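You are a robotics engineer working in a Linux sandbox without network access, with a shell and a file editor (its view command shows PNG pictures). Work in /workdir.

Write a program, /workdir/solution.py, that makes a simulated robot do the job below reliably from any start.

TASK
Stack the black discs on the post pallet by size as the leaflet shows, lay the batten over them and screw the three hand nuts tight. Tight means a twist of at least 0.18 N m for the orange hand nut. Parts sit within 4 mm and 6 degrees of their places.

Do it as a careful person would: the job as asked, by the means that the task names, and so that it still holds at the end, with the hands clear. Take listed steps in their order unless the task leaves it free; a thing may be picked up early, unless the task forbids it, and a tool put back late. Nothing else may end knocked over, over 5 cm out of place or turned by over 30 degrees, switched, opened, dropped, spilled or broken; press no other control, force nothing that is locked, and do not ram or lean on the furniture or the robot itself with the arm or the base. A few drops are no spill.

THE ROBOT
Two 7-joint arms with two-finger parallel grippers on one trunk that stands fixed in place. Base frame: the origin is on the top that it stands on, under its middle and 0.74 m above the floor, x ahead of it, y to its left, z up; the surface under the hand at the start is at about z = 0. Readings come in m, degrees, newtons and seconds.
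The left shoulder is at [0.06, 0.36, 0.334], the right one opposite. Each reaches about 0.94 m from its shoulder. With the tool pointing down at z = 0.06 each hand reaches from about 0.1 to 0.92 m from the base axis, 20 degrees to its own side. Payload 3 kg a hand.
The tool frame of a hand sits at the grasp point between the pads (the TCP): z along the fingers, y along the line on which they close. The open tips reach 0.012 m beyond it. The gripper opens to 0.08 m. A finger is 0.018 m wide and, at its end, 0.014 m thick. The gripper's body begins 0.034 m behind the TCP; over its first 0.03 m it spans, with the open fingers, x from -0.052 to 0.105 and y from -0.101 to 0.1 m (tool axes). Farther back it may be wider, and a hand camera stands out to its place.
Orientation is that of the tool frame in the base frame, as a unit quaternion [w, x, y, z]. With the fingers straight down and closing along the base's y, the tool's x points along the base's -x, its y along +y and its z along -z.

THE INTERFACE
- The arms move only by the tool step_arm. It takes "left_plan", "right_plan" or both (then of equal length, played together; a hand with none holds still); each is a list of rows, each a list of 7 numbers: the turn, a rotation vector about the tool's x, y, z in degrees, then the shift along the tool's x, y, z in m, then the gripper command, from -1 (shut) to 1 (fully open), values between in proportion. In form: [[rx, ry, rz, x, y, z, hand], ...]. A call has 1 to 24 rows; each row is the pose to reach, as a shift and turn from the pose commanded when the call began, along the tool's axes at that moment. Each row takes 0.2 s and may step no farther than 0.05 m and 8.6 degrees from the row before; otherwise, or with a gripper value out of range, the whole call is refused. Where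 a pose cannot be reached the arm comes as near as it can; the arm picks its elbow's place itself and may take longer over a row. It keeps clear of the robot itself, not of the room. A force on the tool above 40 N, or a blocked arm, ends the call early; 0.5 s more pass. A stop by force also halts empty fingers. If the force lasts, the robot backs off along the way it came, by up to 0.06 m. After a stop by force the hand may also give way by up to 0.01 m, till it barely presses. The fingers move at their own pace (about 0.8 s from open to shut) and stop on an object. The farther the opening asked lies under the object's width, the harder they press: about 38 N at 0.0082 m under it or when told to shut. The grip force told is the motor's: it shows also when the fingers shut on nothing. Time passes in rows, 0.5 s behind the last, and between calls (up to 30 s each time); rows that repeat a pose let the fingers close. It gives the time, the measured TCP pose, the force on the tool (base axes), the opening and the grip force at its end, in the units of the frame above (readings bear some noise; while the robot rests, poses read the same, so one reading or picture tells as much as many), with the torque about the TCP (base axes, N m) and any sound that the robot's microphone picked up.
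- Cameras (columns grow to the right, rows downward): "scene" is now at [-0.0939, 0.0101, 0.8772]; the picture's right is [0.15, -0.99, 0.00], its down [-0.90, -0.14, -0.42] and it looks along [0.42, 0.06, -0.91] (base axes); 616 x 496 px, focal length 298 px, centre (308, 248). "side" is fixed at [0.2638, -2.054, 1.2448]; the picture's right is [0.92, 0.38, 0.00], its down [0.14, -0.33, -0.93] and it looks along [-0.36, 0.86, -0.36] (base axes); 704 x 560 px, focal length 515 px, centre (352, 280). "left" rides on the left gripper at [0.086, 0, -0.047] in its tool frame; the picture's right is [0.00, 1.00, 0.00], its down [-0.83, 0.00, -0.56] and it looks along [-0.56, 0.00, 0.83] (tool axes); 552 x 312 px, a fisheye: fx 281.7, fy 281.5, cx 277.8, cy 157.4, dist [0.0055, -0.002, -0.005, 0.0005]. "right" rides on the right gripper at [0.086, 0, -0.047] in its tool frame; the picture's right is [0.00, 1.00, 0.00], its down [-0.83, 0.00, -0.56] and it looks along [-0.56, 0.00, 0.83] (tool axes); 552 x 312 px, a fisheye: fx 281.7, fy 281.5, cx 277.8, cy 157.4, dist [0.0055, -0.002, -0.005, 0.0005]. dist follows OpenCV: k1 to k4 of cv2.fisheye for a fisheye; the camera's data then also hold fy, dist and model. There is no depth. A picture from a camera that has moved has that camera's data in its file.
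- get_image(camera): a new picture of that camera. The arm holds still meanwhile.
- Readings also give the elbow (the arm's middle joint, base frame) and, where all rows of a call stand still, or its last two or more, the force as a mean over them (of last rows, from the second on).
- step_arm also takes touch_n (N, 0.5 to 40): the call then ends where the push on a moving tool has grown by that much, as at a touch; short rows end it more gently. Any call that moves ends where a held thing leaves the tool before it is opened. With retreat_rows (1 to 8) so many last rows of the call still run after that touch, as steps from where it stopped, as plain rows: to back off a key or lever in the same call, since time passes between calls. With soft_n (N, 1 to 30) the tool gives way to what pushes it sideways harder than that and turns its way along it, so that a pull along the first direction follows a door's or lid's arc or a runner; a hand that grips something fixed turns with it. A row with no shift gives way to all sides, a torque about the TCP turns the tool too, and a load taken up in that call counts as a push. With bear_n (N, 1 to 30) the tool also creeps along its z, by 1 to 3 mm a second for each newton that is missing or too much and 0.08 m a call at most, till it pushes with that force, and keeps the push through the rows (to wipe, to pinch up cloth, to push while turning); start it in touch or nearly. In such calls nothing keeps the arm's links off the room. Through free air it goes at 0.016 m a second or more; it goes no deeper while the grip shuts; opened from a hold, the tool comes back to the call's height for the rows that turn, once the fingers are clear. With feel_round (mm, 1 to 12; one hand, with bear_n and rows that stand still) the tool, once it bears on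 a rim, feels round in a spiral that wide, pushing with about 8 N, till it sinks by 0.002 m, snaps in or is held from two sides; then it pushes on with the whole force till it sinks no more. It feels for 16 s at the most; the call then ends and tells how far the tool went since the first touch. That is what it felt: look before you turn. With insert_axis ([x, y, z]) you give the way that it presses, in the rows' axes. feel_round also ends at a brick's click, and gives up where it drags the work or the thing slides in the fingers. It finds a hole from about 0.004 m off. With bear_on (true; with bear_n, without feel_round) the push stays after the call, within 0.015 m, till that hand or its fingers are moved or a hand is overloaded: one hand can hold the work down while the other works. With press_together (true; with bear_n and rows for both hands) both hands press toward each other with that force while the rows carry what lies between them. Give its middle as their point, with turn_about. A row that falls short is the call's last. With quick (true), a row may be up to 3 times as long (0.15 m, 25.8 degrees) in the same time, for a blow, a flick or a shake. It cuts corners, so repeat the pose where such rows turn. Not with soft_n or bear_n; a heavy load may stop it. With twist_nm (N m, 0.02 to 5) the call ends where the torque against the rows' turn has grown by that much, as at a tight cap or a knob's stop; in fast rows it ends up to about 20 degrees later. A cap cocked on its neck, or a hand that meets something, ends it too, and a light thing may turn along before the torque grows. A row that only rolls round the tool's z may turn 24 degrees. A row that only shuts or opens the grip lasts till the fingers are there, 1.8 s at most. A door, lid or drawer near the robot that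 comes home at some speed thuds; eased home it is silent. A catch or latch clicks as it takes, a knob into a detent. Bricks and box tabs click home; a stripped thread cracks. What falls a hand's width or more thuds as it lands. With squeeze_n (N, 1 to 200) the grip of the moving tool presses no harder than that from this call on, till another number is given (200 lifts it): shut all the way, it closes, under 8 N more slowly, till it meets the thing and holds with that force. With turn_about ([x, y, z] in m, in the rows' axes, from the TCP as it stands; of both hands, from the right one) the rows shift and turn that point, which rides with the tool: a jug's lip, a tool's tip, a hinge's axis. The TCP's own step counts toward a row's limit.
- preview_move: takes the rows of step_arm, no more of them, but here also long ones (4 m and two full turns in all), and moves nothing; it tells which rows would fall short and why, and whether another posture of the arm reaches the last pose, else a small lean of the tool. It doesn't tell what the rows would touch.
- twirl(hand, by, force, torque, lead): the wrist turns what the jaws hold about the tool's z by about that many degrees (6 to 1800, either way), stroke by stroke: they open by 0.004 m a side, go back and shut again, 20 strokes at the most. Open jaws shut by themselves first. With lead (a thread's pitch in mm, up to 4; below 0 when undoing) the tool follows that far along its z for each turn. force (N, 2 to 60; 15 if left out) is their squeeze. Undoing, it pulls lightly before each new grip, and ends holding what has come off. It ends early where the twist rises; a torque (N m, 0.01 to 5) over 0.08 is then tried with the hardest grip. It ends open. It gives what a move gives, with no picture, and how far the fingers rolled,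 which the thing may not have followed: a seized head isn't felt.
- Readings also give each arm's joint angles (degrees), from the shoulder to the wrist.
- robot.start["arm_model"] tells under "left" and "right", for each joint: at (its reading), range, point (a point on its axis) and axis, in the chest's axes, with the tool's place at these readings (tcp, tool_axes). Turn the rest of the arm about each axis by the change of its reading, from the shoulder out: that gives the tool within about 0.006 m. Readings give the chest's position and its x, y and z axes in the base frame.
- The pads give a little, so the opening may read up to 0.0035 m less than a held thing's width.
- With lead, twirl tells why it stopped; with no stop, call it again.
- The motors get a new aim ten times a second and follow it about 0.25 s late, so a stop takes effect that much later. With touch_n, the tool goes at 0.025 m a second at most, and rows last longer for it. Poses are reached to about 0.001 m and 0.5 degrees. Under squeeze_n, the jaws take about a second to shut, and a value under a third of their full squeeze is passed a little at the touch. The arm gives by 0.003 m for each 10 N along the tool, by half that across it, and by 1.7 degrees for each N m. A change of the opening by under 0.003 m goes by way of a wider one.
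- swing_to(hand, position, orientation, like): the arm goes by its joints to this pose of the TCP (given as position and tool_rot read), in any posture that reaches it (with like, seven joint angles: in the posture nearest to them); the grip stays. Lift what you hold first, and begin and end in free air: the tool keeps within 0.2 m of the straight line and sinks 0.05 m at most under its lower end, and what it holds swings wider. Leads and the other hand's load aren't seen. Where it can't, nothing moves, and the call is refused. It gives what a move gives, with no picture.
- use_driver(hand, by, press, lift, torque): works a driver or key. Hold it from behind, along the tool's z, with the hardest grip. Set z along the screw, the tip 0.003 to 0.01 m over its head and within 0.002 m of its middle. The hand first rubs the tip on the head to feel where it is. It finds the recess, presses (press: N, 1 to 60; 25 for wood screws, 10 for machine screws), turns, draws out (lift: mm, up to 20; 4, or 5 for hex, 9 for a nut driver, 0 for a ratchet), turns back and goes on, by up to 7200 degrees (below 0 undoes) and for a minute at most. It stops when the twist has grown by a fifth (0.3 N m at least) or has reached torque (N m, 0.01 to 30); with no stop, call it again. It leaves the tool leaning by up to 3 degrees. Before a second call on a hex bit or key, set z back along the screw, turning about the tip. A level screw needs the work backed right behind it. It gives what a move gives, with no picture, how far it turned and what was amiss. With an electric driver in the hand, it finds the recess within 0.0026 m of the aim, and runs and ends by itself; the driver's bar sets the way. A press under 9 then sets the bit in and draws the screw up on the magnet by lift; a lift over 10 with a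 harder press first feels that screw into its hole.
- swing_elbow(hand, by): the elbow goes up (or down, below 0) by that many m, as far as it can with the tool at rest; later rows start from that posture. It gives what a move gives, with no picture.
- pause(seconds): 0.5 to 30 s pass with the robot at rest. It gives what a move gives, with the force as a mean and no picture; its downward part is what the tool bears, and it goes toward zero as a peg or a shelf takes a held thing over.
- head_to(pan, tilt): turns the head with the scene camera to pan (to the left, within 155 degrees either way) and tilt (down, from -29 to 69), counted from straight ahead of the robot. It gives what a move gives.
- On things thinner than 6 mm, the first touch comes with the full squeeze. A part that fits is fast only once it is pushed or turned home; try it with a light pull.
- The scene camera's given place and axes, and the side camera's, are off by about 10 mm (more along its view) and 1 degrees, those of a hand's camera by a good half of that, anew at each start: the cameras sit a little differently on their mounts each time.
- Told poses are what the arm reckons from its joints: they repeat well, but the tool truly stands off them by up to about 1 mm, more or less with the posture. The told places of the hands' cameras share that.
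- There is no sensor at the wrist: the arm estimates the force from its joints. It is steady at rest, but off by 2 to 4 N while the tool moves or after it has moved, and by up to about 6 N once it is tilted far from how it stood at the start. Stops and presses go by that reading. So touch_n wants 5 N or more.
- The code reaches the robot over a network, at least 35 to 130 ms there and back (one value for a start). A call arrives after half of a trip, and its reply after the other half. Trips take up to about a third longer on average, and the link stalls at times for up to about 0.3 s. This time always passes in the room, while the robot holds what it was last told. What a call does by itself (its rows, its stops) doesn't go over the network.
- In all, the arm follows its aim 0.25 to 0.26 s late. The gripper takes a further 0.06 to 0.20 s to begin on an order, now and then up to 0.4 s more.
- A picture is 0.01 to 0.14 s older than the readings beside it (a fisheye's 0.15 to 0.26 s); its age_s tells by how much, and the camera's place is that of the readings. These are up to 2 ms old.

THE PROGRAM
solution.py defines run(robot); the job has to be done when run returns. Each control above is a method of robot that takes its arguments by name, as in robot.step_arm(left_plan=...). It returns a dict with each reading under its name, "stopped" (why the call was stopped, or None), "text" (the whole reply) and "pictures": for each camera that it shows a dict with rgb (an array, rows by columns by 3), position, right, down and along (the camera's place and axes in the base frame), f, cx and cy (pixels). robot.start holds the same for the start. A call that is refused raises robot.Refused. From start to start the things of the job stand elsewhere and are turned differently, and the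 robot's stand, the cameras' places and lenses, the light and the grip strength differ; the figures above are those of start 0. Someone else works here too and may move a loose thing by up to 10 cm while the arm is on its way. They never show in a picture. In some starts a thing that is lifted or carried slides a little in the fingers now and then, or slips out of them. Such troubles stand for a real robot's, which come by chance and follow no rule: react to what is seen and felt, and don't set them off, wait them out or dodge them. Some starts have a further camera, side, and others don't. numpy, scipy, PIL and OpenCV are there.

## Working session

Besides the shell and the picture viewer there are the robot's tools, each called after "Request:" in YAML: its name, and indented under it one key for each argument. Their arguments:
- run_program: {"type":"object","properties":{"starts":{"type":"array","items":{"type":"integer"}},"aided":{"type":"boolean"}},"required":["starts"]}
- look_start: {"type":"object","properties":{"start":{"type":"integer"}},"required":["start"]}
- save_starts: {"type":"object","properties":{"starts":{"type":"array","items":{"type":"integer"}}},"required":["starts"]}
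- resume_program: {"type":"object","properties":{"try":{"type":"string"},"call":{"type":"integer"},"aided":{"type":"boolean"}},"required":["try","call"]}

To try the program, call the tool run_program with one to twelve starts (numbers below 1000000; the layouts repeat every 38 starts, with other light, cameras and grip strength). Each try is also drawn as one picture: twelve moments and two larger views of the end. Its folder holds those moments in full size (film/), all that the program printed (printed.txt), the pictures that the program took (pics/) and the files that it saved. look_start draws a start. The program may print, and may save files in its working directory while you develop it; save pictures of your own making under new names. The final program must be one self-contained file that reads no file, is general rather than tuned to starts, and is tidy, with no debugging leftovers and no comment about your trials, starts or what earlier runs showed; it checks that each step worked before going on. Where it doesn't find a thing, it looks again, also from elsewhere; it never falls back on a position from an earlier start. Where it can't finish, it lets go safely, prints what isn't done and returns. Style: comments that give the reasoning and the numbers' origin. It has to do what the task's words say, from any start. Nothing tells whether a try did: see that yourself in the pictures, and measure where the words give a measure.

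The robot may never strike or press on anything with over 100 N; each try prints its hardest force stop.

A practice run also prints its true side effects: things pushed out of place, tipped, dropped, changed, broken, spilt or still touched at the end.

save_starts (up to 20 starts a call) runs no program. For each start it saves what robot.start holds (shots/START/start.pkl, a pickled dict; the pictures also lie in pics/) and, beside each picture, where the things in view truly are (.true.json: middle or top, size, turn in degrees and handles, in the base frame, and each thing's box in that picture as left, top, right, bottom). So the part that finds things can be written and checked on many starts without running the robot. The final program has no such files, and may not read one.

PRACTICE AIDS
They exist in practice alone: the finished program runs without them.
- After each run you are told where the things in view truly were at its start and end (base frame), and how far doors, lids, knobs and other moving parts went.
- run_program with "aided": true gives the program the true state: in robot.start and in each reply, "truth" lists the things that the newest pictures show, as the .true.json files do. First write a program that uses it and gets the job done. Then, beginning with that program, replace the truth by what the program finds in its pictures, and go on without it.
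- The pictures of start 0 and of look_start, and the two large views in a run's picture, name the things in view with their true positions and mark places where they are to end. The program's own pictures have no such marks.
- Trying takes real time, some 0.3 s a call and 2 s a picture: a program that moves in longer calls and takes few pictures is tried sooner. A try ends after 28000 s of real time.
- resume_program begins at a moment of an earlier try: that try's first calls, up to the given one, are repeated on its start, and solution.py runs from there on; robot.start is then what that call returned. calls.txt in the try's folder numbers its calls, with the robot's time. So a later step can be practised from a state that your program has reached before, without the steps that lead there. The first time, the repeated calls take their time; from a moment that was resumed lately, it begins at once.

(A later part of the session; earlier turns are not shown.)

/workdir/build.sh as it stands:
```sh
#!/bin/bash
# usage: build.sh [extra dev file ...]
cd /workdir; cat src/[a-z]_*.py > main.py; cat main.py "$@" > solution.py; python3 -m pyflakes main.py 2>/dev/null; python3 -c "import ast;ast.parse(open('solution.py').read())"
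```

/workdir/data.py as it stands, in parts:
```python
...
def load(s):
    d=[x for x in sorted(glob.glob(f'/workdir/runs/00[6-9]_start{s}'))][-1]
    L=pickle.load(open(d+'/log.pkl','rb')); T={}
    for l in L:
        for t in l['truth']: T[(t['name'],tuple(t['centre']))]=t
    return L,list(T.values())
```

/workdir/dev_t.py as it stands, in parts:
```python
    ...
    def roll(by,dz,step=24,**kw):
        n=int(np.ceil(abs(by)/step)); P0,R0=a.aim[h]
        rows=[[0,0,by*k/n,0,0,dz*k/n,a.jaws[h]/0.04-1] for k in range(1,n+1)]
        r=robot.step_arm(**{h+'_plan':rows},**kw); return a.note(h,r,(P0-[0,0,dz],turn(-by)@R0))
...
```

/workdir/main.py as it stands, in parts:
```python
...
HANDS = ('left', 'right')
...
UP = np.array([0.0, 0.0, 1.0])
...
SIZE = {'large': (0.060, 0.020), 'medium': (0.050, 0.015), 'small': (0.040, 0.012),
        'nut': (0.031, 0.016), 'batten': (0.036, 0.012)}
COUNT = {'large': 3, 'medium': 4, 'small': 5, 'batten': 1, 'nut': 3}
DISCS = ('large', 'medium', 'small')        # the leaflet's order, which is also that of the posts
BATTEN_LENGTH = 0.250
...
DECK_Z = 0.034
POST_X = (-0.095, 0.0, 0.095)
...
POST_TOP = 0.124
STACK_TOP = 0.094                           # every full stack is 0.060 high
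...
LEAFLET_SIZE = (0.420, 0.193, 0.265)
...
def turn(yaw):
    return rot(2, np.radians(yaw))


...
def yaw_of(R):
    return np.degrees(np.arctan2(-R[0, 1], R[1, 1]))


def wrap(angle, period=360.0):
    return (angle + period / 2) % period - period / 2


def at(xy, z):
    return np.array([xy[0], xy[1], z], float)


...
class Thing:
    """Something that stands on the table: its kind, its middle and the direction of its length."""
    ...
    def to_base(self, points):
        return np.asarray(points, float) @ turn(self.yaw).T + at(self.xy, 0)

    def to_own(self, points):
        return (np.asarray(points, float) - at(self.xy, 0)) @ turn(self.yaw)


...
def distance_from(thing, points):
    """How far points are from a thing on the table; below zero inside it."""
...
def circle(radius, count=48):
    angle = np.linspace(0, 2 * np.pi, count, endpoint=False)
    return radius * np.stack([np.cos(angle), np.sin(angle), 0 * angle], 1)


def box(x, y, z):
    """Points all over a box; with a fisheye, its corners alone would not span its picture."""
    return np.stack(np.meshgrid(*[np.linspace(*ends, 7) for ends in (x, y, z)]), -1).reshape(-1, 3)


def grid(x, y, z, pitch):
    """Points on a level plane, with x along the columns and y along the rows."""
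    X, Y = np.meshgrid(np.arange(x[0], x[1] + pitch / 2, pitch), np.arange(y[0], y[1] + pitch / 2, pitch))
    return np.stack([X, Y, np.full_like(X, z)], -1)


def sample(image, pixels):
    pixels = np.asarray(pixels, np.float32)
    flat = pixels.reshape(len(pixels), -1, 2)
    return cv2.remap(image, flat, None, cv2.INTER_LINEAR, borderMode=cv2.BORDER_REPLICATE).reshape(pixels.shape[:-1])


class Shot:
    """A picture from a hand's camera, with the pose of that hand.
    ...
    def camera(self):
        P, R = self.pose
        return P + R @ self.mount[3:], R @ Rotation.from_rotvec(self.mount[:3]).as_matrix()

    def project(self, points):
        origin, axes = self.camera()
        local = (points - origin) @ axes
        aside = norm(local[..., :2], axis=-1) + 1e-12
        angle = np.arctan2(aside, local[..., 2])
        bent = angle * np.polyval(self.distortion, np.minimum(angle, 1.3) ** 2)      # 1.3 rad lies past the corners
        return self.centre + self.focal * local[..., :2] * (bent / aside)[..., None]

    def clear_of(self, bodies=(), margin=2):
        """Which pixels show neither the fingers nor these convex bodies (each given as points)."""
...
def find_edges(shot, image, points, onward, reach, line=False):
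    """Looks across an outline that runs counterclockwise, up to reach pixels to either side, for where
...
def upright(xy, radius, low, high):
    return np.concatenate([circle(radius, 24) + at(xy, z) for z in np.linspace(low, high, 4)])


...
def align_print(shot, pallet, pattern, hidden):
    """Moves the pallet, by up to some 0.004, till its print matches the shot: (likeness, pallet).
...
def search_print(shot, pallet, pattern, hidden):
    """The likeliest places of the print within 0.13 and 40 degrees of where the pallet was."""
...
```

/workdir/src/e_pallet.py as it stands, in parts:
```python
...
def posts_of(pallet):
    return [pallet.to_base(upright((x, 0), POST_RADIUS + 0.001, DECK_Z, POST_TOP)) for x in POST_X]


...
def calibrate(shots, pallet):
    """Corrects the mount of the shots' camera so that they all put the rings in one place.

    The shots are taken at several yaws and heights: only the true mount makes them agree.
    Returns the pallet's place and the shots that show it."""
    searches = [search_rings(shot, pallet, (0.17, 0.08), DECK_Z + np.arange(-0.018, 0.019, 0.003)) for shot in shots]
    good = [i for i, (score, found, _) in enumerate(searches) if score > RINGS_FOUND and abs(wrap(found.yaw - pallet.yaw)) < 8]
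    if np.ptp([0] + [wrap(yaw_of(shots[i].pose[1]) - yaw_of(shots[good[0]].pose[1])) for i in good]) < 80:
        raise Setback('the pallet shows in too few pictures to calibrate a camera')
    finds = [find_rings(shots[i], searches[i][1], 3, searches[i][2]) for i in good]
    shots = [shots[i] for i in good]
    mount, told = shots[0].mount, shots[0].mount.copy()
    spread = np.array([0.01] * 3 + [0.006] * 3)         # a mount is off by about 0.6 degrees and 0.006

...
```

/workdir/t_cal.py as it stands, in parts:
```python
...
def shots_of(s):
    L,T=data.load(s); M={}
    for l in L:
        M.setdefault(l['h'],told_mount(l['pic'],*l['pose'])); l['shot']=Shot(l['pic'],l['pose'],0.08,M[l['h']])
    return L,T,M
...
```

```bash
cd /workdir && sed -i 's/DECK_Z + np.arange(-0.018, 0.019, 0.003))/DECK_Z + np.arange(-0.024, 0.025, 0.003))/' src/e_pallet.py && cat > src/f_parts.py <<'E'
# ---------------------------------------------------------------------------------------------
# Finding the loose parts and the leaflet
# ---------------------------------------------------------------------------------------------

TABLE = ((-0.06, 0.76), (-0.78, 0.78))       # the extent of the table top in x and y
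BATTEN_HOLE = 0.0055                         # radius


def outline_of(kind):
    """A part's outline from above, counterclockwise: points, and the way onward at each."""
    radius = SIZE[kind][0] / 2
    if kind == 'batten':
        along, across = np.linspace(-1, 1, 50) * (BATTEN_LENGTH / 2 - 0.004), np.linspace(-1, 1, 10) * (radius - 0.004)
        half = [(x, -radius, 0, 1, 0, 0) for x in along] + [(BATTEN_LENGTH / 2, y, 0, 0, 1, 0) for y in across]
        whole = np.concatenate([half, np.negative(half)])
        return whole[:, :3], whole[:, 3:]
    points = circle(radius, 72)
    if kind == 'nut':                         # six lobes, with hollows 0.0028 deep between them
        points *= 1 - 0.0014 / radius * (1 - np.cos(6 * np.radians(np.arange(0, 360, 5))))[:, None]
    onward = np.roll(points, -1, 0) - np.roll(points, 1, 0)
    return points, onward / norm(onward, axis=1, keepdims=True)


def body_of(thing, z=0.0, margin=0.0):
    """Points that span a thing, to hide it in a shot."""
    if thing.kind == 'leaflet':
        length, depth, height = np.add(LEAFLET_SIZE, 0.03)
        points = box((-length / 2, length / 2), (-depth / 2, depth / 2), (0, height))
        points[:, 1] *= 1.1 - points[:, 2] / height
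        return thing.to_base(points)
    points, onward = outline_of(thing.kind)
    rim = (points + margin * np.cross(onward, UP))[::3]
    return thing.to_base(np.concatenate([rim + z * UP, rim + (z + SIZE[thing.kind][1]) * UP]))


@dataclass
class Sighting:
    part: Thing
    swell: float             # by how much the outline seen lies outside the part's own
    likeness: float          # the share of the outline in view along which an edge was found
    in_view: float           # the share of the outline that is in view
    distance: float          # from the camera


def fit_part(shot, part, reaches, z=0.0, clear=None, stiff=(0, 0, 0, 0)):
    """Fits the silhouette of a part that lies at height z to the shot.

    The unknowns are x, y, yaw and swell; stiff holds back those that are known or cannot be seen."""
    clear = shot.clear_of() if clear is None else clear
    height = SIZE[part.kind][1]
    points, onward = outline_of(part.kind)
    outward = np.cross(onward, UP)
    rim = len(points)
    if part.kind == 'batten':                 # seen from near, its ends are out of the picture but its holes are not
        points = np.concatenate([points] + [circle(BATTEN_HOLE, 24) + (x, 0, 0) for x in POST_X])
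        onward = np.concatenate([onward] + [np.cross(UP, circle(1.0, 24))] * 3)
        outward = np.concatenate([outward, np.zeros((72, 3))])
    origin = shot.camera()[0]
    start = np.array([*part.xy, part.yaw, 0.0])
    scale = np.array([0.001, 0.001, 1.0, 0.001])

    def model(values):
        x, y, yaw, swell = start + scale * values
        trial = Thing(part.kind, np.array([x, y]), yaw)
        return trial, trial.to_base(points + swell * outward + levels[:, None] * UP)

    values, trial = np.zeros(4), part
    for reach in reaches:
        # The silhouette follows the foot of the sides that face the camera, and the top of the others.
        levels = z + height * (((trial.to_own(origin) - points) * outward).sum(1) <= 0)
        trial, outline = model(values)
        ways = onward @ turn(trial.yaw).T
        image, least = (shot.light, 0.12) if part.kind in DISCS else (-shot.redness, 0.05)
        pixels, normals, strength = find_edges(shot, image, outline[:rim], ways[:rim], reach)
        strong = strength > least
        if len(points) > rim:
            holes = find_edges(shot, shot.light, outline[rim:], ways[rim:], reach)
            pixels, normals, strong = (np.concatenate(pair) for pair in
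                                       ((pixels, holes[0]), (normals, holes[1]), (strong, holes[2] > 0.08)))
        in_view = sample(clear, shot.project(outline)) > 0.99
        used = in_view & strong & (sample(clear, pixels) > 0.99)
        if used.sum() < 8:
            return Sighting(part, 0.0, 0.0, in_view.mean(), norm(at(part.xy, z) - origin))

        def misses(values):
            across = ((shot.project(model(values)[1]) - pixels) * normals).sum(1)[used]
            return np.concatenate([np.sign(across) * np.sqrt(np.log1p(across ** 2 / (0.1 * reach ** 2))),
                                   np.add(stiff, 0.02) * values])

        values = least_squares(misses, values, max_nfev=12).x
        trial, outline = model(values)
    close = abs(((shot.project(outline) - pixels) * normals).sum(1)) < 1.2
    return Sighting(trial, scale[3] * values[3], (used & close).sum() / in_view.sum(), in_view.mean(),
                    norm(at(trial.xy, z) - origin))


def disc_like(radius):
    return min(DISCS, key=lambda kind: abs(SIZE[kind][0] / 2 - radius))


def sight_part(shot, guess, clear, doubt=0.006):
    """Fits a part whose place is known to within doubt; a disc's size and a nut's yaw are open."""
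    reach = max(3.0, doubt * shot.focal[0] / norm(at(guess.xy, 0) - shot.camera()[0]))
    sighting = fit_part(shot, guess, (reach, reach / 2 + 1), clear=clear)
    part = sighting.part
    if part.kind in DISCS:
        trials = [Thing(disc_like(SIZE[part.kind][0] / 2 + sighting.swell), part.xy)]
    else:
        trials = [Thing(part.kind, part.xy, part.yaw + more) for more in ((0, 20, 40) if part.kind == 'nut' else (0,))]
    return max((fit_part(shot, trial, (3, 2), clear=clear) for trial in trials), key=lambda s: s.likeness)


def is_sound(sighting, in_view=0.6):
    """Sizes differ by 0.005 in radius; blur shrinks or swells an outline by up to a pixel."""
    return (sighting.likeness > 0.7 and sighting.in_view >= in_view
            and abs(sighting.swell) < 0.0008 + sighting.distance / 280)


def find_parts(shot, hidden):
    """All loose parts that a shot shows: dark and red patches on the table whose outlines fit."""
    pitch = 0.002
    points = grid(*TABLE, 0.008, pitch)
    pixels = shot.project(points)
    clear = shot.clear_of(hidden)
    valid = sample(clear, pixels) > 0.99
    if valid.sum() < 1000:
        return []
    light, redness = (seen - np.median(seen[valid]) for seen in (sample(shot.light, pixels), sample(shot.redness, pixels)))
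    guesses = []
    for darker in (0.6, 1.0, 1.5):            # the darker levels tell a disc from the hand's shadow round it
        patches = valid & (light < -darker) & (redness < 0.15)
        patches = cv2.morphologyEx(patches.astype(np.uint8), cv2.MORPH_CLOSE, np.ones((5, 5), np.uint8))
        depth = cv2.distanceTransform(patches, cv2.DIST_L2, 5) * pitch
        peaks = (depth == cv2.dilate(depth, np.ones((15, 15)))) & (depth > 0.014) & (depth < 0.038)
        guesses += [Thing(disc_like(radius), middle[:2]) for middle, radius in zip(points[peaks], depth[peaks])]
    patches = cv2.morphologyEx((valid & (redness > 0.17)).astype(np.uint8), cv2.MORPH_OPEN, np.ones((3, 3), np.uint8))
    for contour in cv2.findContours(patches, cv2.RETR_EXTERNAL, cv2.CHAIN_APPROX_SIMPLE)[0]:
        middle, sides, angle = cv2.minAreaRect(contour)
        xy = points[0, 0, :2] + pitch * np.array(middle)
        if 0.02 < pitch * min(sides) and pitch * max(sides) < 0.07:
            guesses.append(Thing('nut', xy))
        elif 0.025 < pitch * min(sides) < 0.07 and 0.12 < pitch * max(sides) < 0.3:
            # If an end is out of view, the middle lies off the patch's, one way or the other.
            yaw, missing = angle + 90 * (sides[1] > sides[0]), BATTEN_LENGTH - pitch * max(sides)
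            guesses += [Thing('batten', xy + way * missing / 2 * turn(yaw)[:2, 0], yaw)
                        for way in ((1, -1) if missing > 0.008 else (0,))]
    found, tried = [], []
    for guess in guesses:
        if not any(norm(guess.xy - xy) < 0.006 for xy in tried):
            tried.append(guess.xy)
            found.append(sight_part(shot, guess, clear))
    return best_of([sighting for sighting in found if is_sound(sighting)])


def best_of(sightings):
    """Of sightings that overlap, the nearest and clearest."""
    kept = []
    for one in sorted(sightings, key=lambda s: s.distance / (s.likeness * s.in_view)):
        if all(distance_from(other.part, at(one.part.xy, 0)) > 0.005 for other in kept):
            kept.append(one)
    return kept


def find_leaflet(shots):
    """The leaflet's place: where its face toward the cameras is white along its border and its surroundings are not."""
    length, depth, height = LEAFLET_SIZE
    slope = np.hypot(height, depth / 2)

    def border(inset):
        """Points along the foot and the two sides of the face; up is measured along its slope."""
        spots = [(x, inset) for x in np.linspace(-0.45, 0.45, 12) * length]
        spots += [(side * (length / 2 - inset), up) for side in (1, -1) for up in np.linspace(0.1, 0.9, 6) * slope]
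        x, up = np.transpose(spots)
        return np.stack([x, -depth / 2 * (1 - up / slope), height * up / slope], 1)

    views = []
    for shot in shots:
        clear = shot.clear_of()
        table = shot.project(grid(*TABLE, 0, 0.02))
        on_table = sample(clear, table) > 0.99
        paler, lighter = (image - np.median(sample(image, table)[on_table]) for image in (shot.paleness, shot.light))
        white = cv2.morphologyEx(((paler > 0.22) & (lighter > -0.5)).astype(np.float32), cv2.MORPH_CLOSE, np.ones((5, 5)))
        views.append((shot, cv2.GaussianBlur(white, (0, 0), 1.5), clear))

    def score(places, inset):
        total = np.zeros(len(places))
        for shot, white, clear in views:
            inside, outside = (shot.project(border(way) @ np.swapaxes(turn(places[:, 2]), 1, 2)
                                            + (places * [1, 1, 0])[:, None]) for way in (inset, -inset))
            total += ((sample(white, inside) - sample(white, outside)) * sample(clear, inside) * sample(clear, outside)).sum(1)
        return total

    # It stands to be read from the robot, so its length lies across x.
    places = np.stack(np.meshgrid(np.arange(0.25, 0.76, 0.025), np.arange(-0.5, 0.51, 0.025), np.arange(-130, -49, 10)), -1)
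    for inset, step in ((0.025, (0.008, 0.008, 2.5)), (0.012, (0.003, 0.003, 1.0)), (0.007, (0, 0, 0))):
        places = places.reshape(-1, 3)
        scores = score(places, inset)
        best = places[scores.argmax()]
        places = best + np.stack(np.meshgrid(*[np.arange(-4, 5) * size for size in step]), -1)
    return Thing('leaflet', best[:2], best[2]) if scores.max() > 10 else None
E
cat > t_parts.py <<'E'
from t_cal import *
CAL=pickle.load(open('cal.pkl','rb'))
def kind_of(n): return 'pallet' if 'pallet' in n else 'batten' if 'batten' in n else 'nut' if 'nut' in n else n.split()[0]
def calibrated(s):
    L,T,M=shots_of(s)
    for h in HANDS: M[h][:]=CAL[s,h][0]
    return L,[Thing(kind_of(t['name']),np.array(t['centre'][:2]),t['yaw']) for t in T],Thing('pallet',CAL[s,'left'][1],CAL[s,'left'][2])
if __name__=='__main__':
  ALL=[]
  for s in map(int,sys.argv[1:] or range(38)):
    L,T,pal=calibrated(s); t0=time.time()
    S=[l['shot'] for l in L if l['name']=='survey']
    lf=find_leaflet(S); tl=[t for t in T if t.kind=='leaflet']
    print(s,'leaf',lf and (lf.xy,round(lf.yaw,1)),(lf.xy-tl[0].xy)*1000 if tl and lf else '','%.1fs'%(time.time()-t0),end=' ')
    hid=[pal.to_base(box((-.155,.155),(-.075,.075),(0,DECK_Z))),body_of(lf)]+posts_of(pal)
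    every=[x for sh in S for x in find_parts(sh,hid)]
    F=best_of(every)
    print([sum(x.part.kind==k for x in F) for k in COUNT],len(every),end=' ')
    err=[]
    for t in T:
        if t.kind in SIZE:
            m=[x for x in F if norm(x.part.xy-t.xy)<0.01 and x.part.kind==t.kind]
            if not m: print('MISS',t.kind,t.xy,end=' ')
            else: err.append(norm(m[0].part.xy-t.xy))
            for x in every:
                if norm(x.part.xy-t.xy)<0.01: ALL.append((t.kind,x.part.kind,x.distance,x.swell,x.likeness,norm(x.part.xy-t.xy),wrap(x.part.yaw-t.yaw,60)))
    print('max err %.1f'%(max(err)*1000),'%.1fs'%(time.time()-t0))
  pickle.dump(ALL,open('all.pkl','wb'))
E
./build.sh && time python3 t_parts.py
```

```text
0 leaf (array([0.68, 0.1 ]), np.float64(-90.0))  0.6s [3, 4, 6, 1, 3] 77 max err 1.5 6.0s
1 leaf (array([0.68, 0.01]), np.float64(-89.0))  0.5s [4, 6, 8, 1, 4] 92 max err 1.8 11.6s
2 leaf (array([0.68, 0.12]), np.float64(-90.0)) [ 2. -3.] 0.5s [3, 4, 6, 1, 3] 79 max err 1.6 4.7s
3 leaf (array([0.66, 0.07]), np.float64(-89.0)) [2. 0.] 0.5s [3, 4, 7, 1, 3] 85 max err 2.5 6.3s
4 leaf (array([0.65, 0.03]), np.float64(-86.0))  0.4s [3, 4, 7, 1, 3] 85 max err 1.5 5.8s
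5 leaf (array([0.67, 0.  ]), np.float64(-89.0)) [9. 2.] 0.4s [3, 4, 12, 1, 3] 86 max err 2.2 7.7s
6 leaf (array([0.66, 0.09]), np.float64(-89.0))  0.4s [3, 4, 8, 1, 3] 86 max err 2.1 6.1s
7 leaf (array([0.66, 0.05]), np.float64(-86.5))  0.6s [3, 4, 5, 1, 3] 80 max err 1.2 6.5s
8 leaf (array([0.65, 0.1 ]), np.float64(-97.5))  0.6s [3, 5, 7, 1, 3] 83 max err 1.2 8.2s
9 leaf (array([0.67, 0.01]), np.float64(-91.0))  0.5s [3, 4, 6, 1, 3] 80 max err 1.4 5.7s
10 leaf (array([ 0.65, -0.1 ]), np.float64(-87.5))  0.5s [3, 4, 5, 1, 3] 75 max err 2.2 9.6s
11 leaf (array([ 0.66, -0.01]), np.float64(-91.5))  0.6s [4, 4, 8, 1, 3] 82 max err 1.3 12.8s
12 leaf (array([0.56, 0.14]), np.float64(-91.0))  0.5s [3, 4, 5, 1, 3] 63 max err 3.4 7.2s
13 leaf (array([ 0.65, -0.25]), np.float64(-92.5)) [2. 0.] 0.4s [3, 5, 5, 1, 3] 69 max err 1.5 6.5s
14 leaf (array([ 0.66, -0.01]), np.float64(-88.5))  0.5s [4, 6, 11, 1, 4] 98 max err 1.7 10.2s
15 leaf (array([0.67, 0.16]), np.float64(-91.0))  0.5s [3, 4, 5, 1, 3] 69 max err 2.0 5.9s
16 leaf (array([0.64, 0.02]), np.float64(-89.0))  0.5s [4, 4, 9, 1, 3] 86 max err 4.8 6.9s
17 leaf (array([0.6 , 0.05]), np.float64(-92.5))  0.5s [3, 5, 11, 1, 3] 83 max err 1.6 10.0s
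18 leaf (array([0.66, 0.08]), np.float64(-92.5))  0.6s [3, 4, 5, 1, 3] 81 max err 2.0 7.7s
19 leaf (array([0.67, 0.13]), np.float64(-86.5))  0.6s [3, 4, 7, 1, 3] 75 max err 1.6 6.8s
20 leaf (array([0.65, 0.05]), np.float64(-87.5)) [ 4. -1.] 0.6s [4, 6, 6, 1, 5] 95 max err 1.6 12.7s
21 leaf (array([0.68, 0.12]), np.float64(-90.0))  0.8s [3, 4, 7, 1, 3] 72 max err 1.8 5.7s
22 leaf (array([0.68, 0.11]), np.float64(-91.0)) [ 4. -4.] 0.5s [3, 4, 11, 1, 3] 82 max err 3.0 7.7s
23 leaf (array([ 0.67, -0.05]), np.float64(-91.5)) [ 4. -1.] 0.6s [3, 5, 9, 1, 4] 86 max err 1.3 10.1s
24 leaf (array([0.61, 0.16]), np.float64(-91.5))  0.5s [3, 4, 7, 1, 3] 87 max err 1.6 12.3s
25 leaf (array([0.66, 0.24]), np.float64(-88.5)) [4. 2.] 0.5s [3, 4, 7, 1, 3] 77 max err 2.4 7.7s
26 leaf (array([ 0.55, -0.14]), np.float64(-87.5)) [ 4. -4.] 0.6s [3, 5, 5, 1, 5] 70 max err 2.0 9.2s
27 leaf (array([0.67, 0.11]), np.float64(-90.0))  0.6s [3, 4, 6, 1, 3] 86 max err 2.5 7.0s
28 leaf (array([0.68, 0.22]), np.float64(-91.0))  0.5s [3, 4, 5, 1, 3] 77 max err 1.6 6.0s
29 leaf (array([0.65, 0.1 ]), np.float64(-87.5))  0.6s [3, 5, 10, 1, 3] 88 max err 2.0 9.4s
30 leaf (array([0.65, 0.03]), np.float64(-88.5))  0.7s [4, 4, 7, 1, 3] 84 max err 1.3 13.4s
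31 leaf (array([0.65, 0.22]), np.float64(-89.5))  0.5s [3, 4, 5, 1, 3] 77 max err 1.3 10.9s
32 leaf (array([ 0.65, -0.1 ]), np.float64(-90.0)) [2. 1.] 0.9s [3, 5, 9, 1, 3] 82 max err 1.7 7.4s
33 leaf (array([0.6 , 0.11]), np.float64(-97.5))  0.4s [3, 5, 6, 1, 3] 79 max err 2.0 12.7s
34 leaf (array([0.63, 0.14]), np.float64(-91.0))  0.5s [3, 4, 6, 1, 3] 80 max err 1.6 6.2s
35 leaf (array([0.67, 0.06]), np.float64(-86.5))  0.8s [6, 4, 8, 1, 3] 88 max err 2.1 12.6s
36 leaf (array([0.66, 0.21]), np.float64(-89.0)) [2. 0.] 0.6s [3, 4, 5, 1, 3] 76 max err 2.0 9.8s
37 leaf (array([0.62, 0.17]), np.float64(-89.0))  0.7s [3, 4, 6, 1, 3] 77 max err 2.3 10.3s
real	5m26.538s
user	5m17.221s
sys	0m4.845s
```

```bash
cd /workdir && cat > t10.py <<'E'
from t_parts import *
from PIL import Image
crops=[]
for s in (1,5,14,20,35,26):
    L,T,pal=calibrated(s); S=[l for l in L if l['name']=='survey']
    lf=find_leaflet([l['shot'] for l in S]); hid=[pal.to_base(box((-.155,.155),(-.075,.075),(0,DECK_Z))),body_of(lf)]+posts_of(pal)
    for l in S:
        for x in find_parts(l['shot'],hid):
            if min(norm(x.part.xy-t.xy) for t in T)>0.01:
                im=cv2.resize(l['pic']['rgb'],None,fx=2,fy=2); p=(l['shot'].project(body_of(x.part))*2+0.5).astype(int)
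                for q in p: cv2.circle(im,tuple(q),0,(0,255,0))
                c=p.mean(0).astype(int); im=np.pad(im,((70,70),(70,70),(0,0)))[c[1]:c[1]+140,c[0]:c[0]+140].copy()
                cv2.putText(im,'%d %.2f %.2f l%.2f'%(s,*x.part.xy,x.likeness),(1,10),0,0.38,(255,255,0)); crops.append(im)
crops=crops[:60]
while len(crops)%10: crops.append(crops[0]*0)
Image.fromarray(np.vstack([np.hstack(crops[i:i+10]) for i in range(0,len(crops),10)])).save('v/m.png')
A=pickle.load(open('all.pkl','rb'))
for k in SIZE:
    a=np.array([x[2:] for x in A if x[0]==k]); print(k,len(a),'wrong kind',sum(x[0]==k and x[1]!=k for x in A),'swell px',np.percentile(a[:,1]/a[:,0]*280,[0,5,50,95,100]),'like',np.percentile(a[:,2],[1,5,50]),'yaw',np.percentile(abs(a[:,4]),[50,90,100]))
E
python3 t10.py
```

```text
large 505 wrong kind 25 swell px [-1.32 -1.12 -0.73 -0.3   1.31] like [0.98 1.   1.  ] yaw [15.01 27.72 29.99]
medium 728 wrong kind 112 swell px [-1.36 -1.11 -0.72  1.13  1.36] like [0.98 1.   1.  ] yaw [16.04 25.79 30.  ]
small 917 wrong kind 0 swell px [-1.34 -1.18 -0.85 -0.52 -0.4 ] like [0.99 1.   1.  ] yaw [16.14 26.93 30.  ]
nut 508 wrong kind 0 swell px [-1.27 -1.08 -0.46  0.4   0.79] like [0.89 0.92 1.  ] yaw [ 4.51 19.48 29.96]
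batten 206 wrong kind 0 swell px [-1.26 -0.92 -0.48 -0.19  0.09] like [0.85 0.87 0.96] yaw [0.22 0.47 0.73]
```

View /workdir/v/m.png

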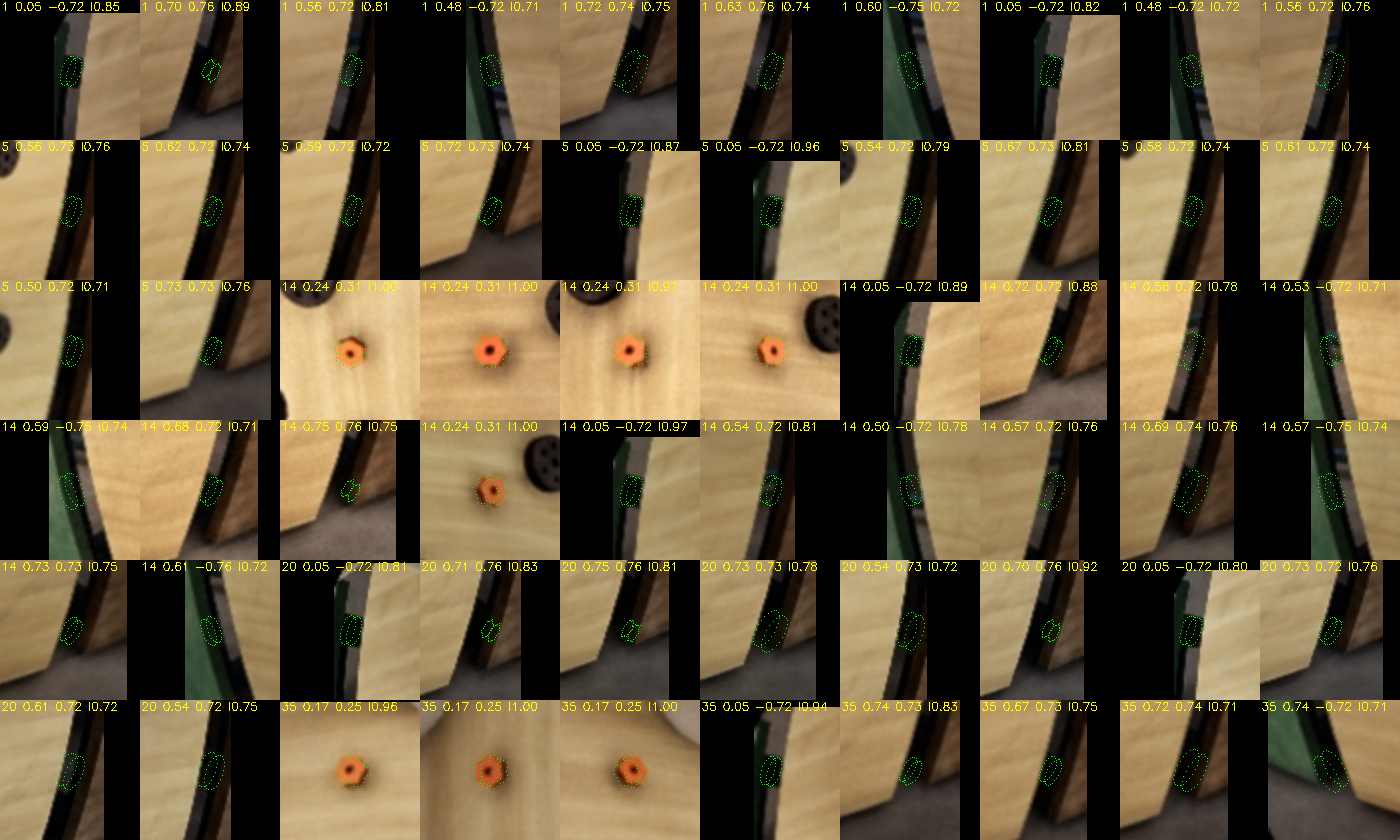

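```bash
cd /workdir && python3 - <<'E'
import re
p='src/f_parts.py'; s=open(p).read()
s=s.replace("""        in_view = sample(clear, shot.project(outline)) > 0.99
""","""        pixels += 0.6 * normals               # in the logarithm, blur draws an edge that far to its dark side
        in_view = sample(clear, shot.project(outline)) > 0.99
""")
s=s.replace("""    return (sighting.likeness > 0.7 and sighting.in_view >= in_view
            and abs(sighting.swell) < 0.0008 + sighting.distance / 280)""","""    return (sighting.likeness > 0.78 and sighting.in_view >= in_view
            and abs(sighting.swell) < 0.0008 + sighting.distance / 280)""")
s=s.replace("""    valid = sample(clear, pixels) > 0.99
    if valid.sum() < 1000:""","""    valid = (sample(clear, pixels) > 0.99) & (norm((points - shot.camera()[0])[..., :2], axis=-1) < 0.48)
    if valid.sum() < 1000:""")
s=s.replace("""        guesses += [Thing(disc_like(radius), middle[:2]) for middle, radius in zip(points[peaks], depth[peaks])]
""","""        for row, column in np.argwhere(peaks):
            around = circle((depth[row, column] + 0.015) / pitch)[None, :, :2] + (column, row)
            if sample(patches, around).mean() < 0.3:
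                guesses.append(Thing(disc_like(depth[row, column]), points[row, column, :2]))
""")
open(p,'w').write(s)
E
./build.sh && (python3 t_parts.py $(seq 0 18) > o1.txt & python3 t_parts.py $(seq 19 37) > o2.txt; wait; cat o1.txt o2.txt | sed 's/leaf.*[0-9]s \[/[/' | paste - - )
python3 - <<'E'
import pickle,numpy as np
np.set_printoptions(precision=2,suppress=True)
A=pickle.load(open('/workdir/all.pkl','rb'))
for k in ('large','medium','small','nut','batten'):
    a=np.array([x[2:] for x in A if x[0]==k]); print(k,len(a),'wrong kind',sum(x[0]==k and x[1]!=k for x in A),'swell px',np.percentile(a[:,1]/a[:,0]*280,[0,5,50,95,100]),'like',np.percentile(a[:,2],[1,5,50]),'yaw',np.percentile(abs(a[:,4]),[50,90,100]))
E
```

```text
0 [3, 4, 5, 1, 3] 72 max err 1.5 4.9s	1 [3, 4, 5, 1, 3] 73 max err 1.8 4.8s
2 [3, 4, 5, 1, 3] 70 max err 1.7 4.1s	3 [3, 4, 5, 1, 3] 73 max err 2.5 4.9s
4 [3, 4, 5, 1, 3] 68 max err 1.5 4.9s	5 [3, 4, 5, 1, 3] 69 max err 2.2 4.2s
6 [3, 4, 5, 1, 3] 71 max err 2.1 5.1s	7 [3, 4, 5, 1, 3] 70 max err 1.2 6.1s
8 [3, 4, 5, 1, 3] 66 max err 1.2 5.4s	9 [3, 4, 5, 1, 3] 69 max err 1.4 8.0s
10 [3, 4, 5, 1, 3] 64 max err 2.2 5.3s	11 [3, 4, 5, 1, 3] 72 max err 1.4 4.7s
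12 [3, 4, 5, 1, 3] 52 max err 3.4 5.6s	13 [3, 4, 5, 1, 3] 67 max err 1.5 5.4s
14 [3, 4, 5, 1, 3] 77 max err 1.8 6.0s	15 [3, 4, 5, 1, 3] 58 max err 1.9 4.1s
16 [3, 4, 5, 1, 3] 69 max err 4.9 4.6s	17 [3, 4, 5, 1, 3] 65 max err 1.6 5.2s
18 [3, 4, 5, 1, 3] 73 max err 2.0 5.2s	19 [3, 4, 5, 1, 3] 66 max err 1.6 4.4s
20 [3, 4, 5, 1, 3] 81 max err 1.5 5.1s	21 [3, 4, 5, 1, 3] 68 max err 1.8 3.9s
22 [3, 4, 5, 1, 3] 66 max err 3.0 4.7s	23 [3, 4, 5, 1, 3] 72 max err 1.2 4.5s
24 [3, 4, 5, 1, 3] 75 max err 1.5 4.8s	25 [3, 4, 5, 1, 3] 60 max err 2.4 4.2s
26 [3, 4, 5, 1, 3] 61 max err 2.0 4.7s	27 [3, 4, 5, 1, 3] 70 max err 2.5 4.7s
28 [3, 4, 5, 1, 3] 66 max err 1.6 4.6s	29 [3, 4, 5, 1, 3] 72 max err 2.0 6.5s
30 [3, 4, 5, 1, 3] 69 max err 1.3 5.8s	31 [3, 4, 5, 1, 3] 63 max err 1.2 4.8s
32 [3, 4, 5, 1, 3] 68 max err 1.7 6.0s	33 [3, 4, 5, 1, 3] 72 max err 2.0 5.6s
34 [3, 4, 5, 1, 3] 68 max err 1.6 4.4s	35 [3, 4, 5, 1, 3] 78 max err 2.1 4.9s
36 [3, 4, 5, 1, 3] 67 max err 2.3 4.7s	37 [3, 4, 5, 1, 3] 64 max err 2.3 4.9s
large 237 wrong kind 0 swell px [-0.93 -0.59 -0.19  0.13  0.26] like [0.98 1.   1.  ] yaw [17.   27.94 30.  ]
medium 310 wrong kind 0 swell px [-0.77 -0.6  -0.2   0.08  0.24] like [0.99 1.   1.  ] yaw [15.98 24.86 30.  ]
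small 399 wrong kind 0 swell px [-0.91 -0.58 -0.22  0.04  0.18] like [1. 1. 1.] yaw [16.82 26.02 30.  ]
nut 224 wrong kind 0 swell px [-0.58 -0.3   0.26  1.05  1.38] like [0.92 0.94 1.  ] yaw [ 4.45 21.06 29.49]
batten 85 wrong kind 0 swell px [-0.51 -0.19  0.11  0.41  0.42] like [0.97 0.99 1.  ] yaw [0.23 0.47 0.74]
```

```bash
cd /workdir && cat > t11.py <<'E'
from t_parts import *
from PIL import Image
L=pickle.load(open('runs/018_start0/log.pkl','rb'))
GZ={'large':.02,'medium':.017,'small':.016,'nut':.016,'batten':.016}
N={k:0 for k in COUNT}; pal0=Thing('pallet',CAL[0,'left'][1],CAL[0,'left'][2]); rng=np.random.default_rng(0)
for i,l in enumerate(L):
    h=l['h']; sh=Shot(l['pic'],l['pose'],l['opening'],CAL[0,h][0]); what,k=l['name'].split(); P,R=l['pose']
    T=[Thing(kind_of(t['name']),np.array(t['centre'][:2]),t['yaw']) for t in l['truth']]
    t0=time.time()
    if what=='look':
        if not T: continue
        t=min([t for t in T if t.kind in SIZE],key=lambda t:norm(t.xy-P[:2]))
        x=sight_part(sh,Thing(t.kind,t.xy+rng.normal(0,0.002,2),t.yaw+(2 if k=='batten' else 11)),sh.clear_of())
        F=find_parts(sh,[pal0.to_base(box((-.155,.155),(-.075,.075),(0,POST_TOP))),body_of(Thing('leaflet',np.array([.68,.1]),-90))])
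        print(i,h,l['name'],x.part.kind,(x.part.xy-t.xy)*1000,'yaw %.1f sw %.2f like %.2f view %.2f'%(wrap(x.part.yaw-t.yaw,60),x.swell*1000,x.likeness,x.in_view),[(f.part.kind[0],round(min(norm(f.part.xy-t.xy) for t in T)*1000,1)) for f in F],'%.1fs'%(time.time()-t0))
        continue
    if what in('batten','nut'): continue
    held=[]
    if what in ('held','over'):
        g=Thing(k,P[:2]+(0.025*R[:2,0] if k=='batten' else 0),yaw_of(R)); z=P[2]-GZ[k]
        x=fit_part(sh,g,(8,4,2),z,stiff=(0,0,0,10)); held=[body_of(g,z,0.002)]
        print(i,h,l['name'],'in hand',R[:2,:2].T@(x.part.xy-g.xy)*1000,'yaw %.1f like %.2f view %.2f'%(x.part.yaw-g.yaw,x.likeness,x.in_view),end=' ' if what=='over' else '\n')
    if what=='after': N[k]+=1; print(i,h,l['name'],end=' ')
    if what in('over','after'):
        def hidden(p):
            b=posts_of(p)+held+[p.to_base(upright((x,0),SIZE[k][0]/2+0.001,DECK_Z,DECK_Z+N[k]*SIZE[k][1])) for k,x in zip(DISCS,POST_X) if N[k]]
            return b+([body_of(Thing('batten',p.xy,p.yaw),STACK_TOP,0.001)] if N['batten'] else [])
        like,p=align_print(sh,Thing('pallet',pal0.xy+rng.normal(0,0.0015,2),pal0.yaw+rng.normal(0,0.5)),CAL[0,h][3],hidden)
        t1=time.time(); c=search_print(sh,Thing('pallet',pal0.xy+[0.05,-0.06],pal0.yaw+15),CAL[0,h][3],held)
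        print('pallet %.2f'%like,(p.xy-pal0.xy)*1000,'%.2f'%(p.yaw-pal0.yaw),'%.1fs'%(t1-t0),'search',(c[0].xy-pal0.xy)*1000,'%.1f'%(c[0].yaw-pal0.yaw),'%.1fs'%(time.time()-t1))
Image.fromarray((255-CAL[0,'right'][3]*400).clip(0,255).astype(np.uint8)[::-1]).save('v/m.png')
E
python3 t11.py
```

```text
0 left look near large [ 1.38 -0.91] yaw -14.3 sw -0.14 like 0.96 view 1.00 [('l', np.float64(1.5))] 0.3s
1 left look near large [0.04 0.01] yaw -22.1 sw 0.65 like 1.00 view 1.00 [] 0.2s
2 left look near large [-0.06 -0.52] yaw 16.4 sw -0.17 like 1.00 view 0.83 [('l', np.float64(0.5)), ('s', np.float64(0.7))] 0.3s
3 left look large large [-0.83  0.05] yaw 25.8 sw 1.21 like 0.94 view 1.00 [('l', np.float64(0.8)), ('s', np.float64(0.9)), ('m', np.float64(0.3)), ('m', np.float64(0.5))] 0.5s
4 left held large in hand [-0.    0.05] yaw 6.6 like 1.00 view 0.38
5 left over large in hand [-0.65  0.06] yaw 0.8 like 1.00 view 0.38 pallet 0.99 [ 0.12 -0.02] 0.03 0.3s search [0.15 1.15] 1.0 0.5s
6 left after large pallet 0.99 [-0.3   0.51] 0.13 0.4s search [0.15 1.15] 1.0 0.6s
7 left look large large [-0.68  0.73] yaw 2.7 sw 3.17 like 0.96 view 1.00 [('l', np.float64(1.0)), ('s', np.float64(1.6)), ('m', np.float64(2.7))] 0.6s
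8 left held large in hand [-0.08  0.04] yaw 0.0 like 1.00 view 0.38
9 left over large in hand [-0.37  0.15] yaw 0.1 like 0.93 view 0.38 pallet 0.98 [-0.22  0.11] 0.05 0.3s search [0.15 1.15] 1.0 0.4s
10 left after large pallet 0.98 [-0.88  0.19] 0.10 0.2s search [-1.82  0.85] 1.0 0.4s
11 left look large large [-0.21  0.62] yaw -21.4 sw 1.42 like 0.96 view 1.00 [('s', np.float64(1.0))] 0.3s
12 left held large in hand [-0.47  0.11] yaw 0.2 like 1.00 view 0.38
13 left over large in hand [-0.41  0.08] yaw -7.4 like 1.00 view 0.38 pallet 0.98 [-0.64 -0.14] 0.17 0.3s search [-1.82  0.85] 1.0 0.4s
14 left after large pallet 0.98 [-0.97  0.09] 0.04 0.2s search [-1.82  0.85] 1.0 0.4s
15 left look medium medium [0.25 0.51] yaw 22.6 sw 2.38 like 0.90 view 1.00 [('s', np.float64(0.6)), ('s', np.float64(0.7))] 0.6s
16 left held medium in hand [-0.56 -0.  ] yaw -4.7 like 1.00 view 0.39
17 left over medium in hand [-1.01  0.08] yaw -4.1 like 1.00 view 0.39 pallet 0.98 [ 0.21 -0.15] 0.17 0.2s search [0.15 1.15] 1.0 0.4s
18 left after medium pallet 0.98 [-0.31 -0.32] 0.13 0.2s search [0.15 1.15] 1.0 0.4s
19 left look near medium [ 0.23 -0.04] yaw -7.5 sw 1.28 like 0.97 view 1.00 [('m', np.float64(0.2)), ('s', np.float64(0.3))] 0.3s
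20 left look medium medium [-0.92  0.25] yaw -3.2 sw 1.71 like 0.92 view 1.00 [('s', np.float64(0.4))] 0.3s
21 left held medium in hand [-0.01  0.1 ] yaw -4.5 like 1.00 view 0.39
22 left over medium in hand [-0.08  0.04] yaw -8.6 like 1.00 view 0.39 pallet 0.98 [-0.68 -0.13] 0.25 0.3s search [-1.82  0.85] 1.0 0.7s
23 left after medium pallet 0.97 [-0.54  0.27] 0.24 0.3s search [0.15 1.15] 1.0 0.4s
24 right look medium medium [-0.42  0.78] yaw -10.4 sw 0.61 like 1.00 view 1.00 [('m', np.float64(0.9)), ('s', np.float64(1.3))] 0.3s
25 right held medium in hand [0.06 0.11] yaw -13.9 like 1.00 view 0.69
26 right over medium in hand [0.03 0.15] yaw 15.5 like 1.00 view 0.69 pallet 0.99 [-0.41 -0.67] 0.51 0.2s search [ 0.46 -0.83] 1.0 0.5s
27 right after medium pallet 0.98 [-0.85 -0.85] 0.43 0.3s search [-1.52 -1.13] 1.0 0.4s
28 left look medium medium [-0.07  0.45] yaw -29.1 sw 1.26 like 0.93 view 1.00 [('m', np.float64(0.4)), ('s', np.float64(1.4))] 0.4s
29 left held medium in hand [-0.24  0.11] yaw 0.1 like 1.00 view 0.39
30 left over medium in hand [-0.44  0.06] yaw -5.6 like 1.00 view 0.39 pallet 0.98 [-0.39  0.09] 0.13 0.2s search [0.15 1.15] 1.0 0.6s
31 left after medium pallet 0.98 [-0.78  0.05] 0.23 0.3s search [-1.82  0.85] 1.0 0.4s
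32 left look near small [0.27 0.24] yaw 4.4 sw 0.03 like 0.97 view 1.00 [('s', np.float64(0.4))] 0.2s
33 left look small small [ 0.03 -0.37] yaw 2.1 sw -0.25 like 0.96 view 1.00 [('s', np.float64(0.4)), ('s', np.float64(0.4))] 0.4s
34 left held small in hand [0.11 0.06] yaw 2.4 like 1.00 view 0.35
35 left over small in hand [-0.29 -0.01] yaw -0.0 like 1.00 view 0.35 pallet 0.93 [0.05 0.2 ] 0.16 0.5s search [0.15 1.15] 1.0 0.7s
36 left after small pallet 0.93 [-1.09 -0.07] 0.26 0.2s search [-1.82  0.85] 1.0 0.4s
37 right look small small [-0.88  0.34] yaw 20.2 sw -0.19 like 1.00 view 1.00 [('s', np.float64(0.9)), ('s', np.float64(1.0))] 0.4s
38 right held small in hand [1.71 0.2 ] yaw -16.9 like 1.00 view 0.65
39 right over small in hand [1.44 0.38] yaw -17.2 like 0.98 view 0.65 pallet 0.99 [ 1.   -0.29] -0.04 0.3s search [0.15 1.15] 1.0 0.7s
40 right after small pallet 0.98 [-0.65 -1.1 ] 0.38 0.4s search [-1.52 -1.13] 1.0 0.7s
41 right look small small [-1.16 -0.82] yaw -5.8 sw -0.57 like 1.00 view 1.00 [('s', np.float64(1.4))] 0.3s
42 right held small in hand [1.17 0.09] yaw -17.6 like 1.00 view 0.64
43 right over small in hand [1.51 0.28] yaw -17.6 like 0.96 view 0.64 pallet 0.99 [-0.79 -1.09] 0.48 0.3s search [-1.52 -1.13] 1.0 0.4s
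44 right after small pallet 0.98 [-0.96 -1.33] 0.44 0.2s search [-1.52 -1.13] 1.0 0.4s
45 left look small small [-0.21  0.73] yaw -24.5 sw -0.62 like 0.94 view 1.00 [('s', np.float64(0.8))] 0.2s
46 left held small in hand [-0.6   0.11] yaw -1.4 like 1.00 view 0.35
47 left over small in hand [-0.88  0.01] yaw 5.7 like 1.00 view 0.35 pallet 0.93 [-0.16 -0.19] 0.20 0.2s search [0.15 1.15] 1.0 0.4s
48 left after small pallet 0.93 [-0.68 -0.08] 0.24 0.3s search [0.15 1.15] 1.0 0.5s
49 right look small small [-0.14  0.02] yaw -13.6 sw -0.40 like 1.00 view 1.00 [('s', np.float64(0.1))] 0.5s
50 right held small in hand [1.25 0.12] yaw -17.7 like 1.00 view 0.64
51 right over small in hand [1.17 0.31] yaw -17.3 like 0.93 view 0.62 pallet 0.96 [-1.35  1.45] 0.53 0.5s search [-2.13  2.82] 1.0 0.5s
52 right after small pallet 0.98 [-0.69 -1.75] 0.38 0.2s search [-1.52 -1.13] 1.0 0.4s
53 right look batten batten [-2.06  0.45] yaw 0.4 sw 0.18 like 1.00 view 0.68 [('b', np.float64(2.1))] 0.3s
54 right held batten in hand [1.68 0.02] yaw 0.5 like 0.75 view 0.28
55 right over batten in hand [1.92 0.09] yaw 0.4 like 0.75 view 0.27 pallet 0.00 [-3.38  0.58] -0.29 0.1s search [185.63  34.39] -11.0 0.4s
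57 right after batten pallet 0.98 [-0.68 -1.44] 0.43 0.2s search [ 0.46 -0.83] 1.0 0.4s
58 right look nut nut [-0.91  0.68] yaw 0.8 sw -0.77 like 0.78 view 1.00 [('n', np.float64(1.1)), ('n', np.float64(0.3))] 0.3s
59 right held nut in hand [-2.61 -0.74] yaw 7.7 like 0.34 view 0.57
60 right over nut in hand [-1.85 -2.29] yaw 1.6 like 0.26 view 0.58 pallet 0.98 [-0.24 -0.5 ] 0.45 0.5s search [ 0.46 -0.83] 1.0 0.8s
```

```bash
cd /workdir && ls runs/018_start0 | head -20; grep -n get_image runs/018_start0/log.txt | sed -n '40p;44p;52p'; for n in 40 44 52; do l=$(grep -n get_image runs/018_start0/log.txt | sed -n "${n}p" | cut -d: -f1); sed -n "$((l-3)),$((l+2))p" runs/018_start0/log.txt | cut -c1-190; echo; done; sed -n '300,304p' runs/018_start0/calls.txt | cut -c1-150
```

```text
calls.txt
film
film.png
log.pkl
log.txt
out.txt
pics
printed.txt
solution.py
308:308 get_image r
332:332 get_image r
385:385 get_image r
305 457.3 step_arm r {'right_plan': 1} [0.4317 0.0041 0.191 ] F [-0.8, -0.5, -1.9] w 0.039 [ 25   8  20 132  -4  41  39]  
306 458.1 step_arm r {'right_plan': 1} [0.4303 0.0048 0.1894] F [-0.5, -0.9, -0.6] w 0.039 [ 25   8  20 132  -4  40  39]  
307 458.8 step_arm r {'right_plan': 1} [0.4313 0.005  0.1903] F [-1.3, -0.7, -0.6] w 0.039 [ 25   8  20 133  -4  40  40]  
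308 get_image r
309 459.9 step_arm r {'right_plan': 2} [0.431  0.0057 0.1462] F [0.7, -0.5, -1.1] w 0.039 [ 26  13  18 134  -8  34  42]  
310 460.6 step_arm r {'right_plan': 1} [0.432  0.0046 0.1458] F [0.7, -0.5, -1.1] w 0.039 [ 25  13  19 133  -7  35  41]  

329 483.9 step_arm r {'right_plan': 1} [0.4319 0.0057 0.1891] F [0.3, -0.1, -1.1] w 0.0386 [ 28   8  17 132  -4  40  39]  
330 484.7 step_arm r {'right_plan': 1} [0.4311 0.0044 0.1906] F [-0.1, 0.4, -1.2] w 0.0386 [ 28   8  17 132  -3  41  38]  
331 485.5 step_arm r {'right_plan': 1} [0.4308 0.0043 0.1902] F [0.7, 0.6, -1.6] w 0.0386 [ 28   8  17 133  -4  40  39]  
332 get_image r
333 486.5 step_arm r {'right_plan': 2} [0.4308 0.0052 0.1463] F [-0.2, -0.6, 0.4] w 0.0386 [ 28  13  16 134  -6  34  41]  
334 487.3 step_arm r {'right_plan': 1} [0.4317 0.0048 0.1458] F [0.1, -0.1, 0.5] w 0.0386 [ 28  13  16 133  -6  34  41]  

382 555.7 step_arm r {'right_plan': 1} [0.4311 0.0047 0.1898] F [1.2, -0.4, -1.8] w 0.0382 [ 36   7   8 133  -2  40  38]  
383 556.6 step_arm r {'right_plan': 1} [0.4314 0.005  0.1898] F [1.6, 0.4, -1.1] w 0.0382 [ 36   8   8 132  -2  41  37]  
384 557.4 step_arm r {'right_plan': 1} [0.4309 0.0054 0.1903] F [1.6, 0.3, -1.0] w 0.0382 [ 36   7   8 133  -2  40  37]  
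385 get_image r
386 558.5 step_arm r {'right_plan': 2} [0.4319 0.0054 0.1461] F [1.0, -0.5, -0.3] w 0.0382 [ 42  12   3 133  -1  34  37]  
387 559.2 step_arm r {'right_plan': 1} [0.4306 0.0049 0.1458] F [1.0, -0.2, -0.8] w 0.0382 [ 42  12   3 134  -2  34  38]  

300 450.6 s step_arm
301 452.3 s step_arm
302 453.3 s step_arm
303 453.3 s get_image
304 456.6 s step_arm
```

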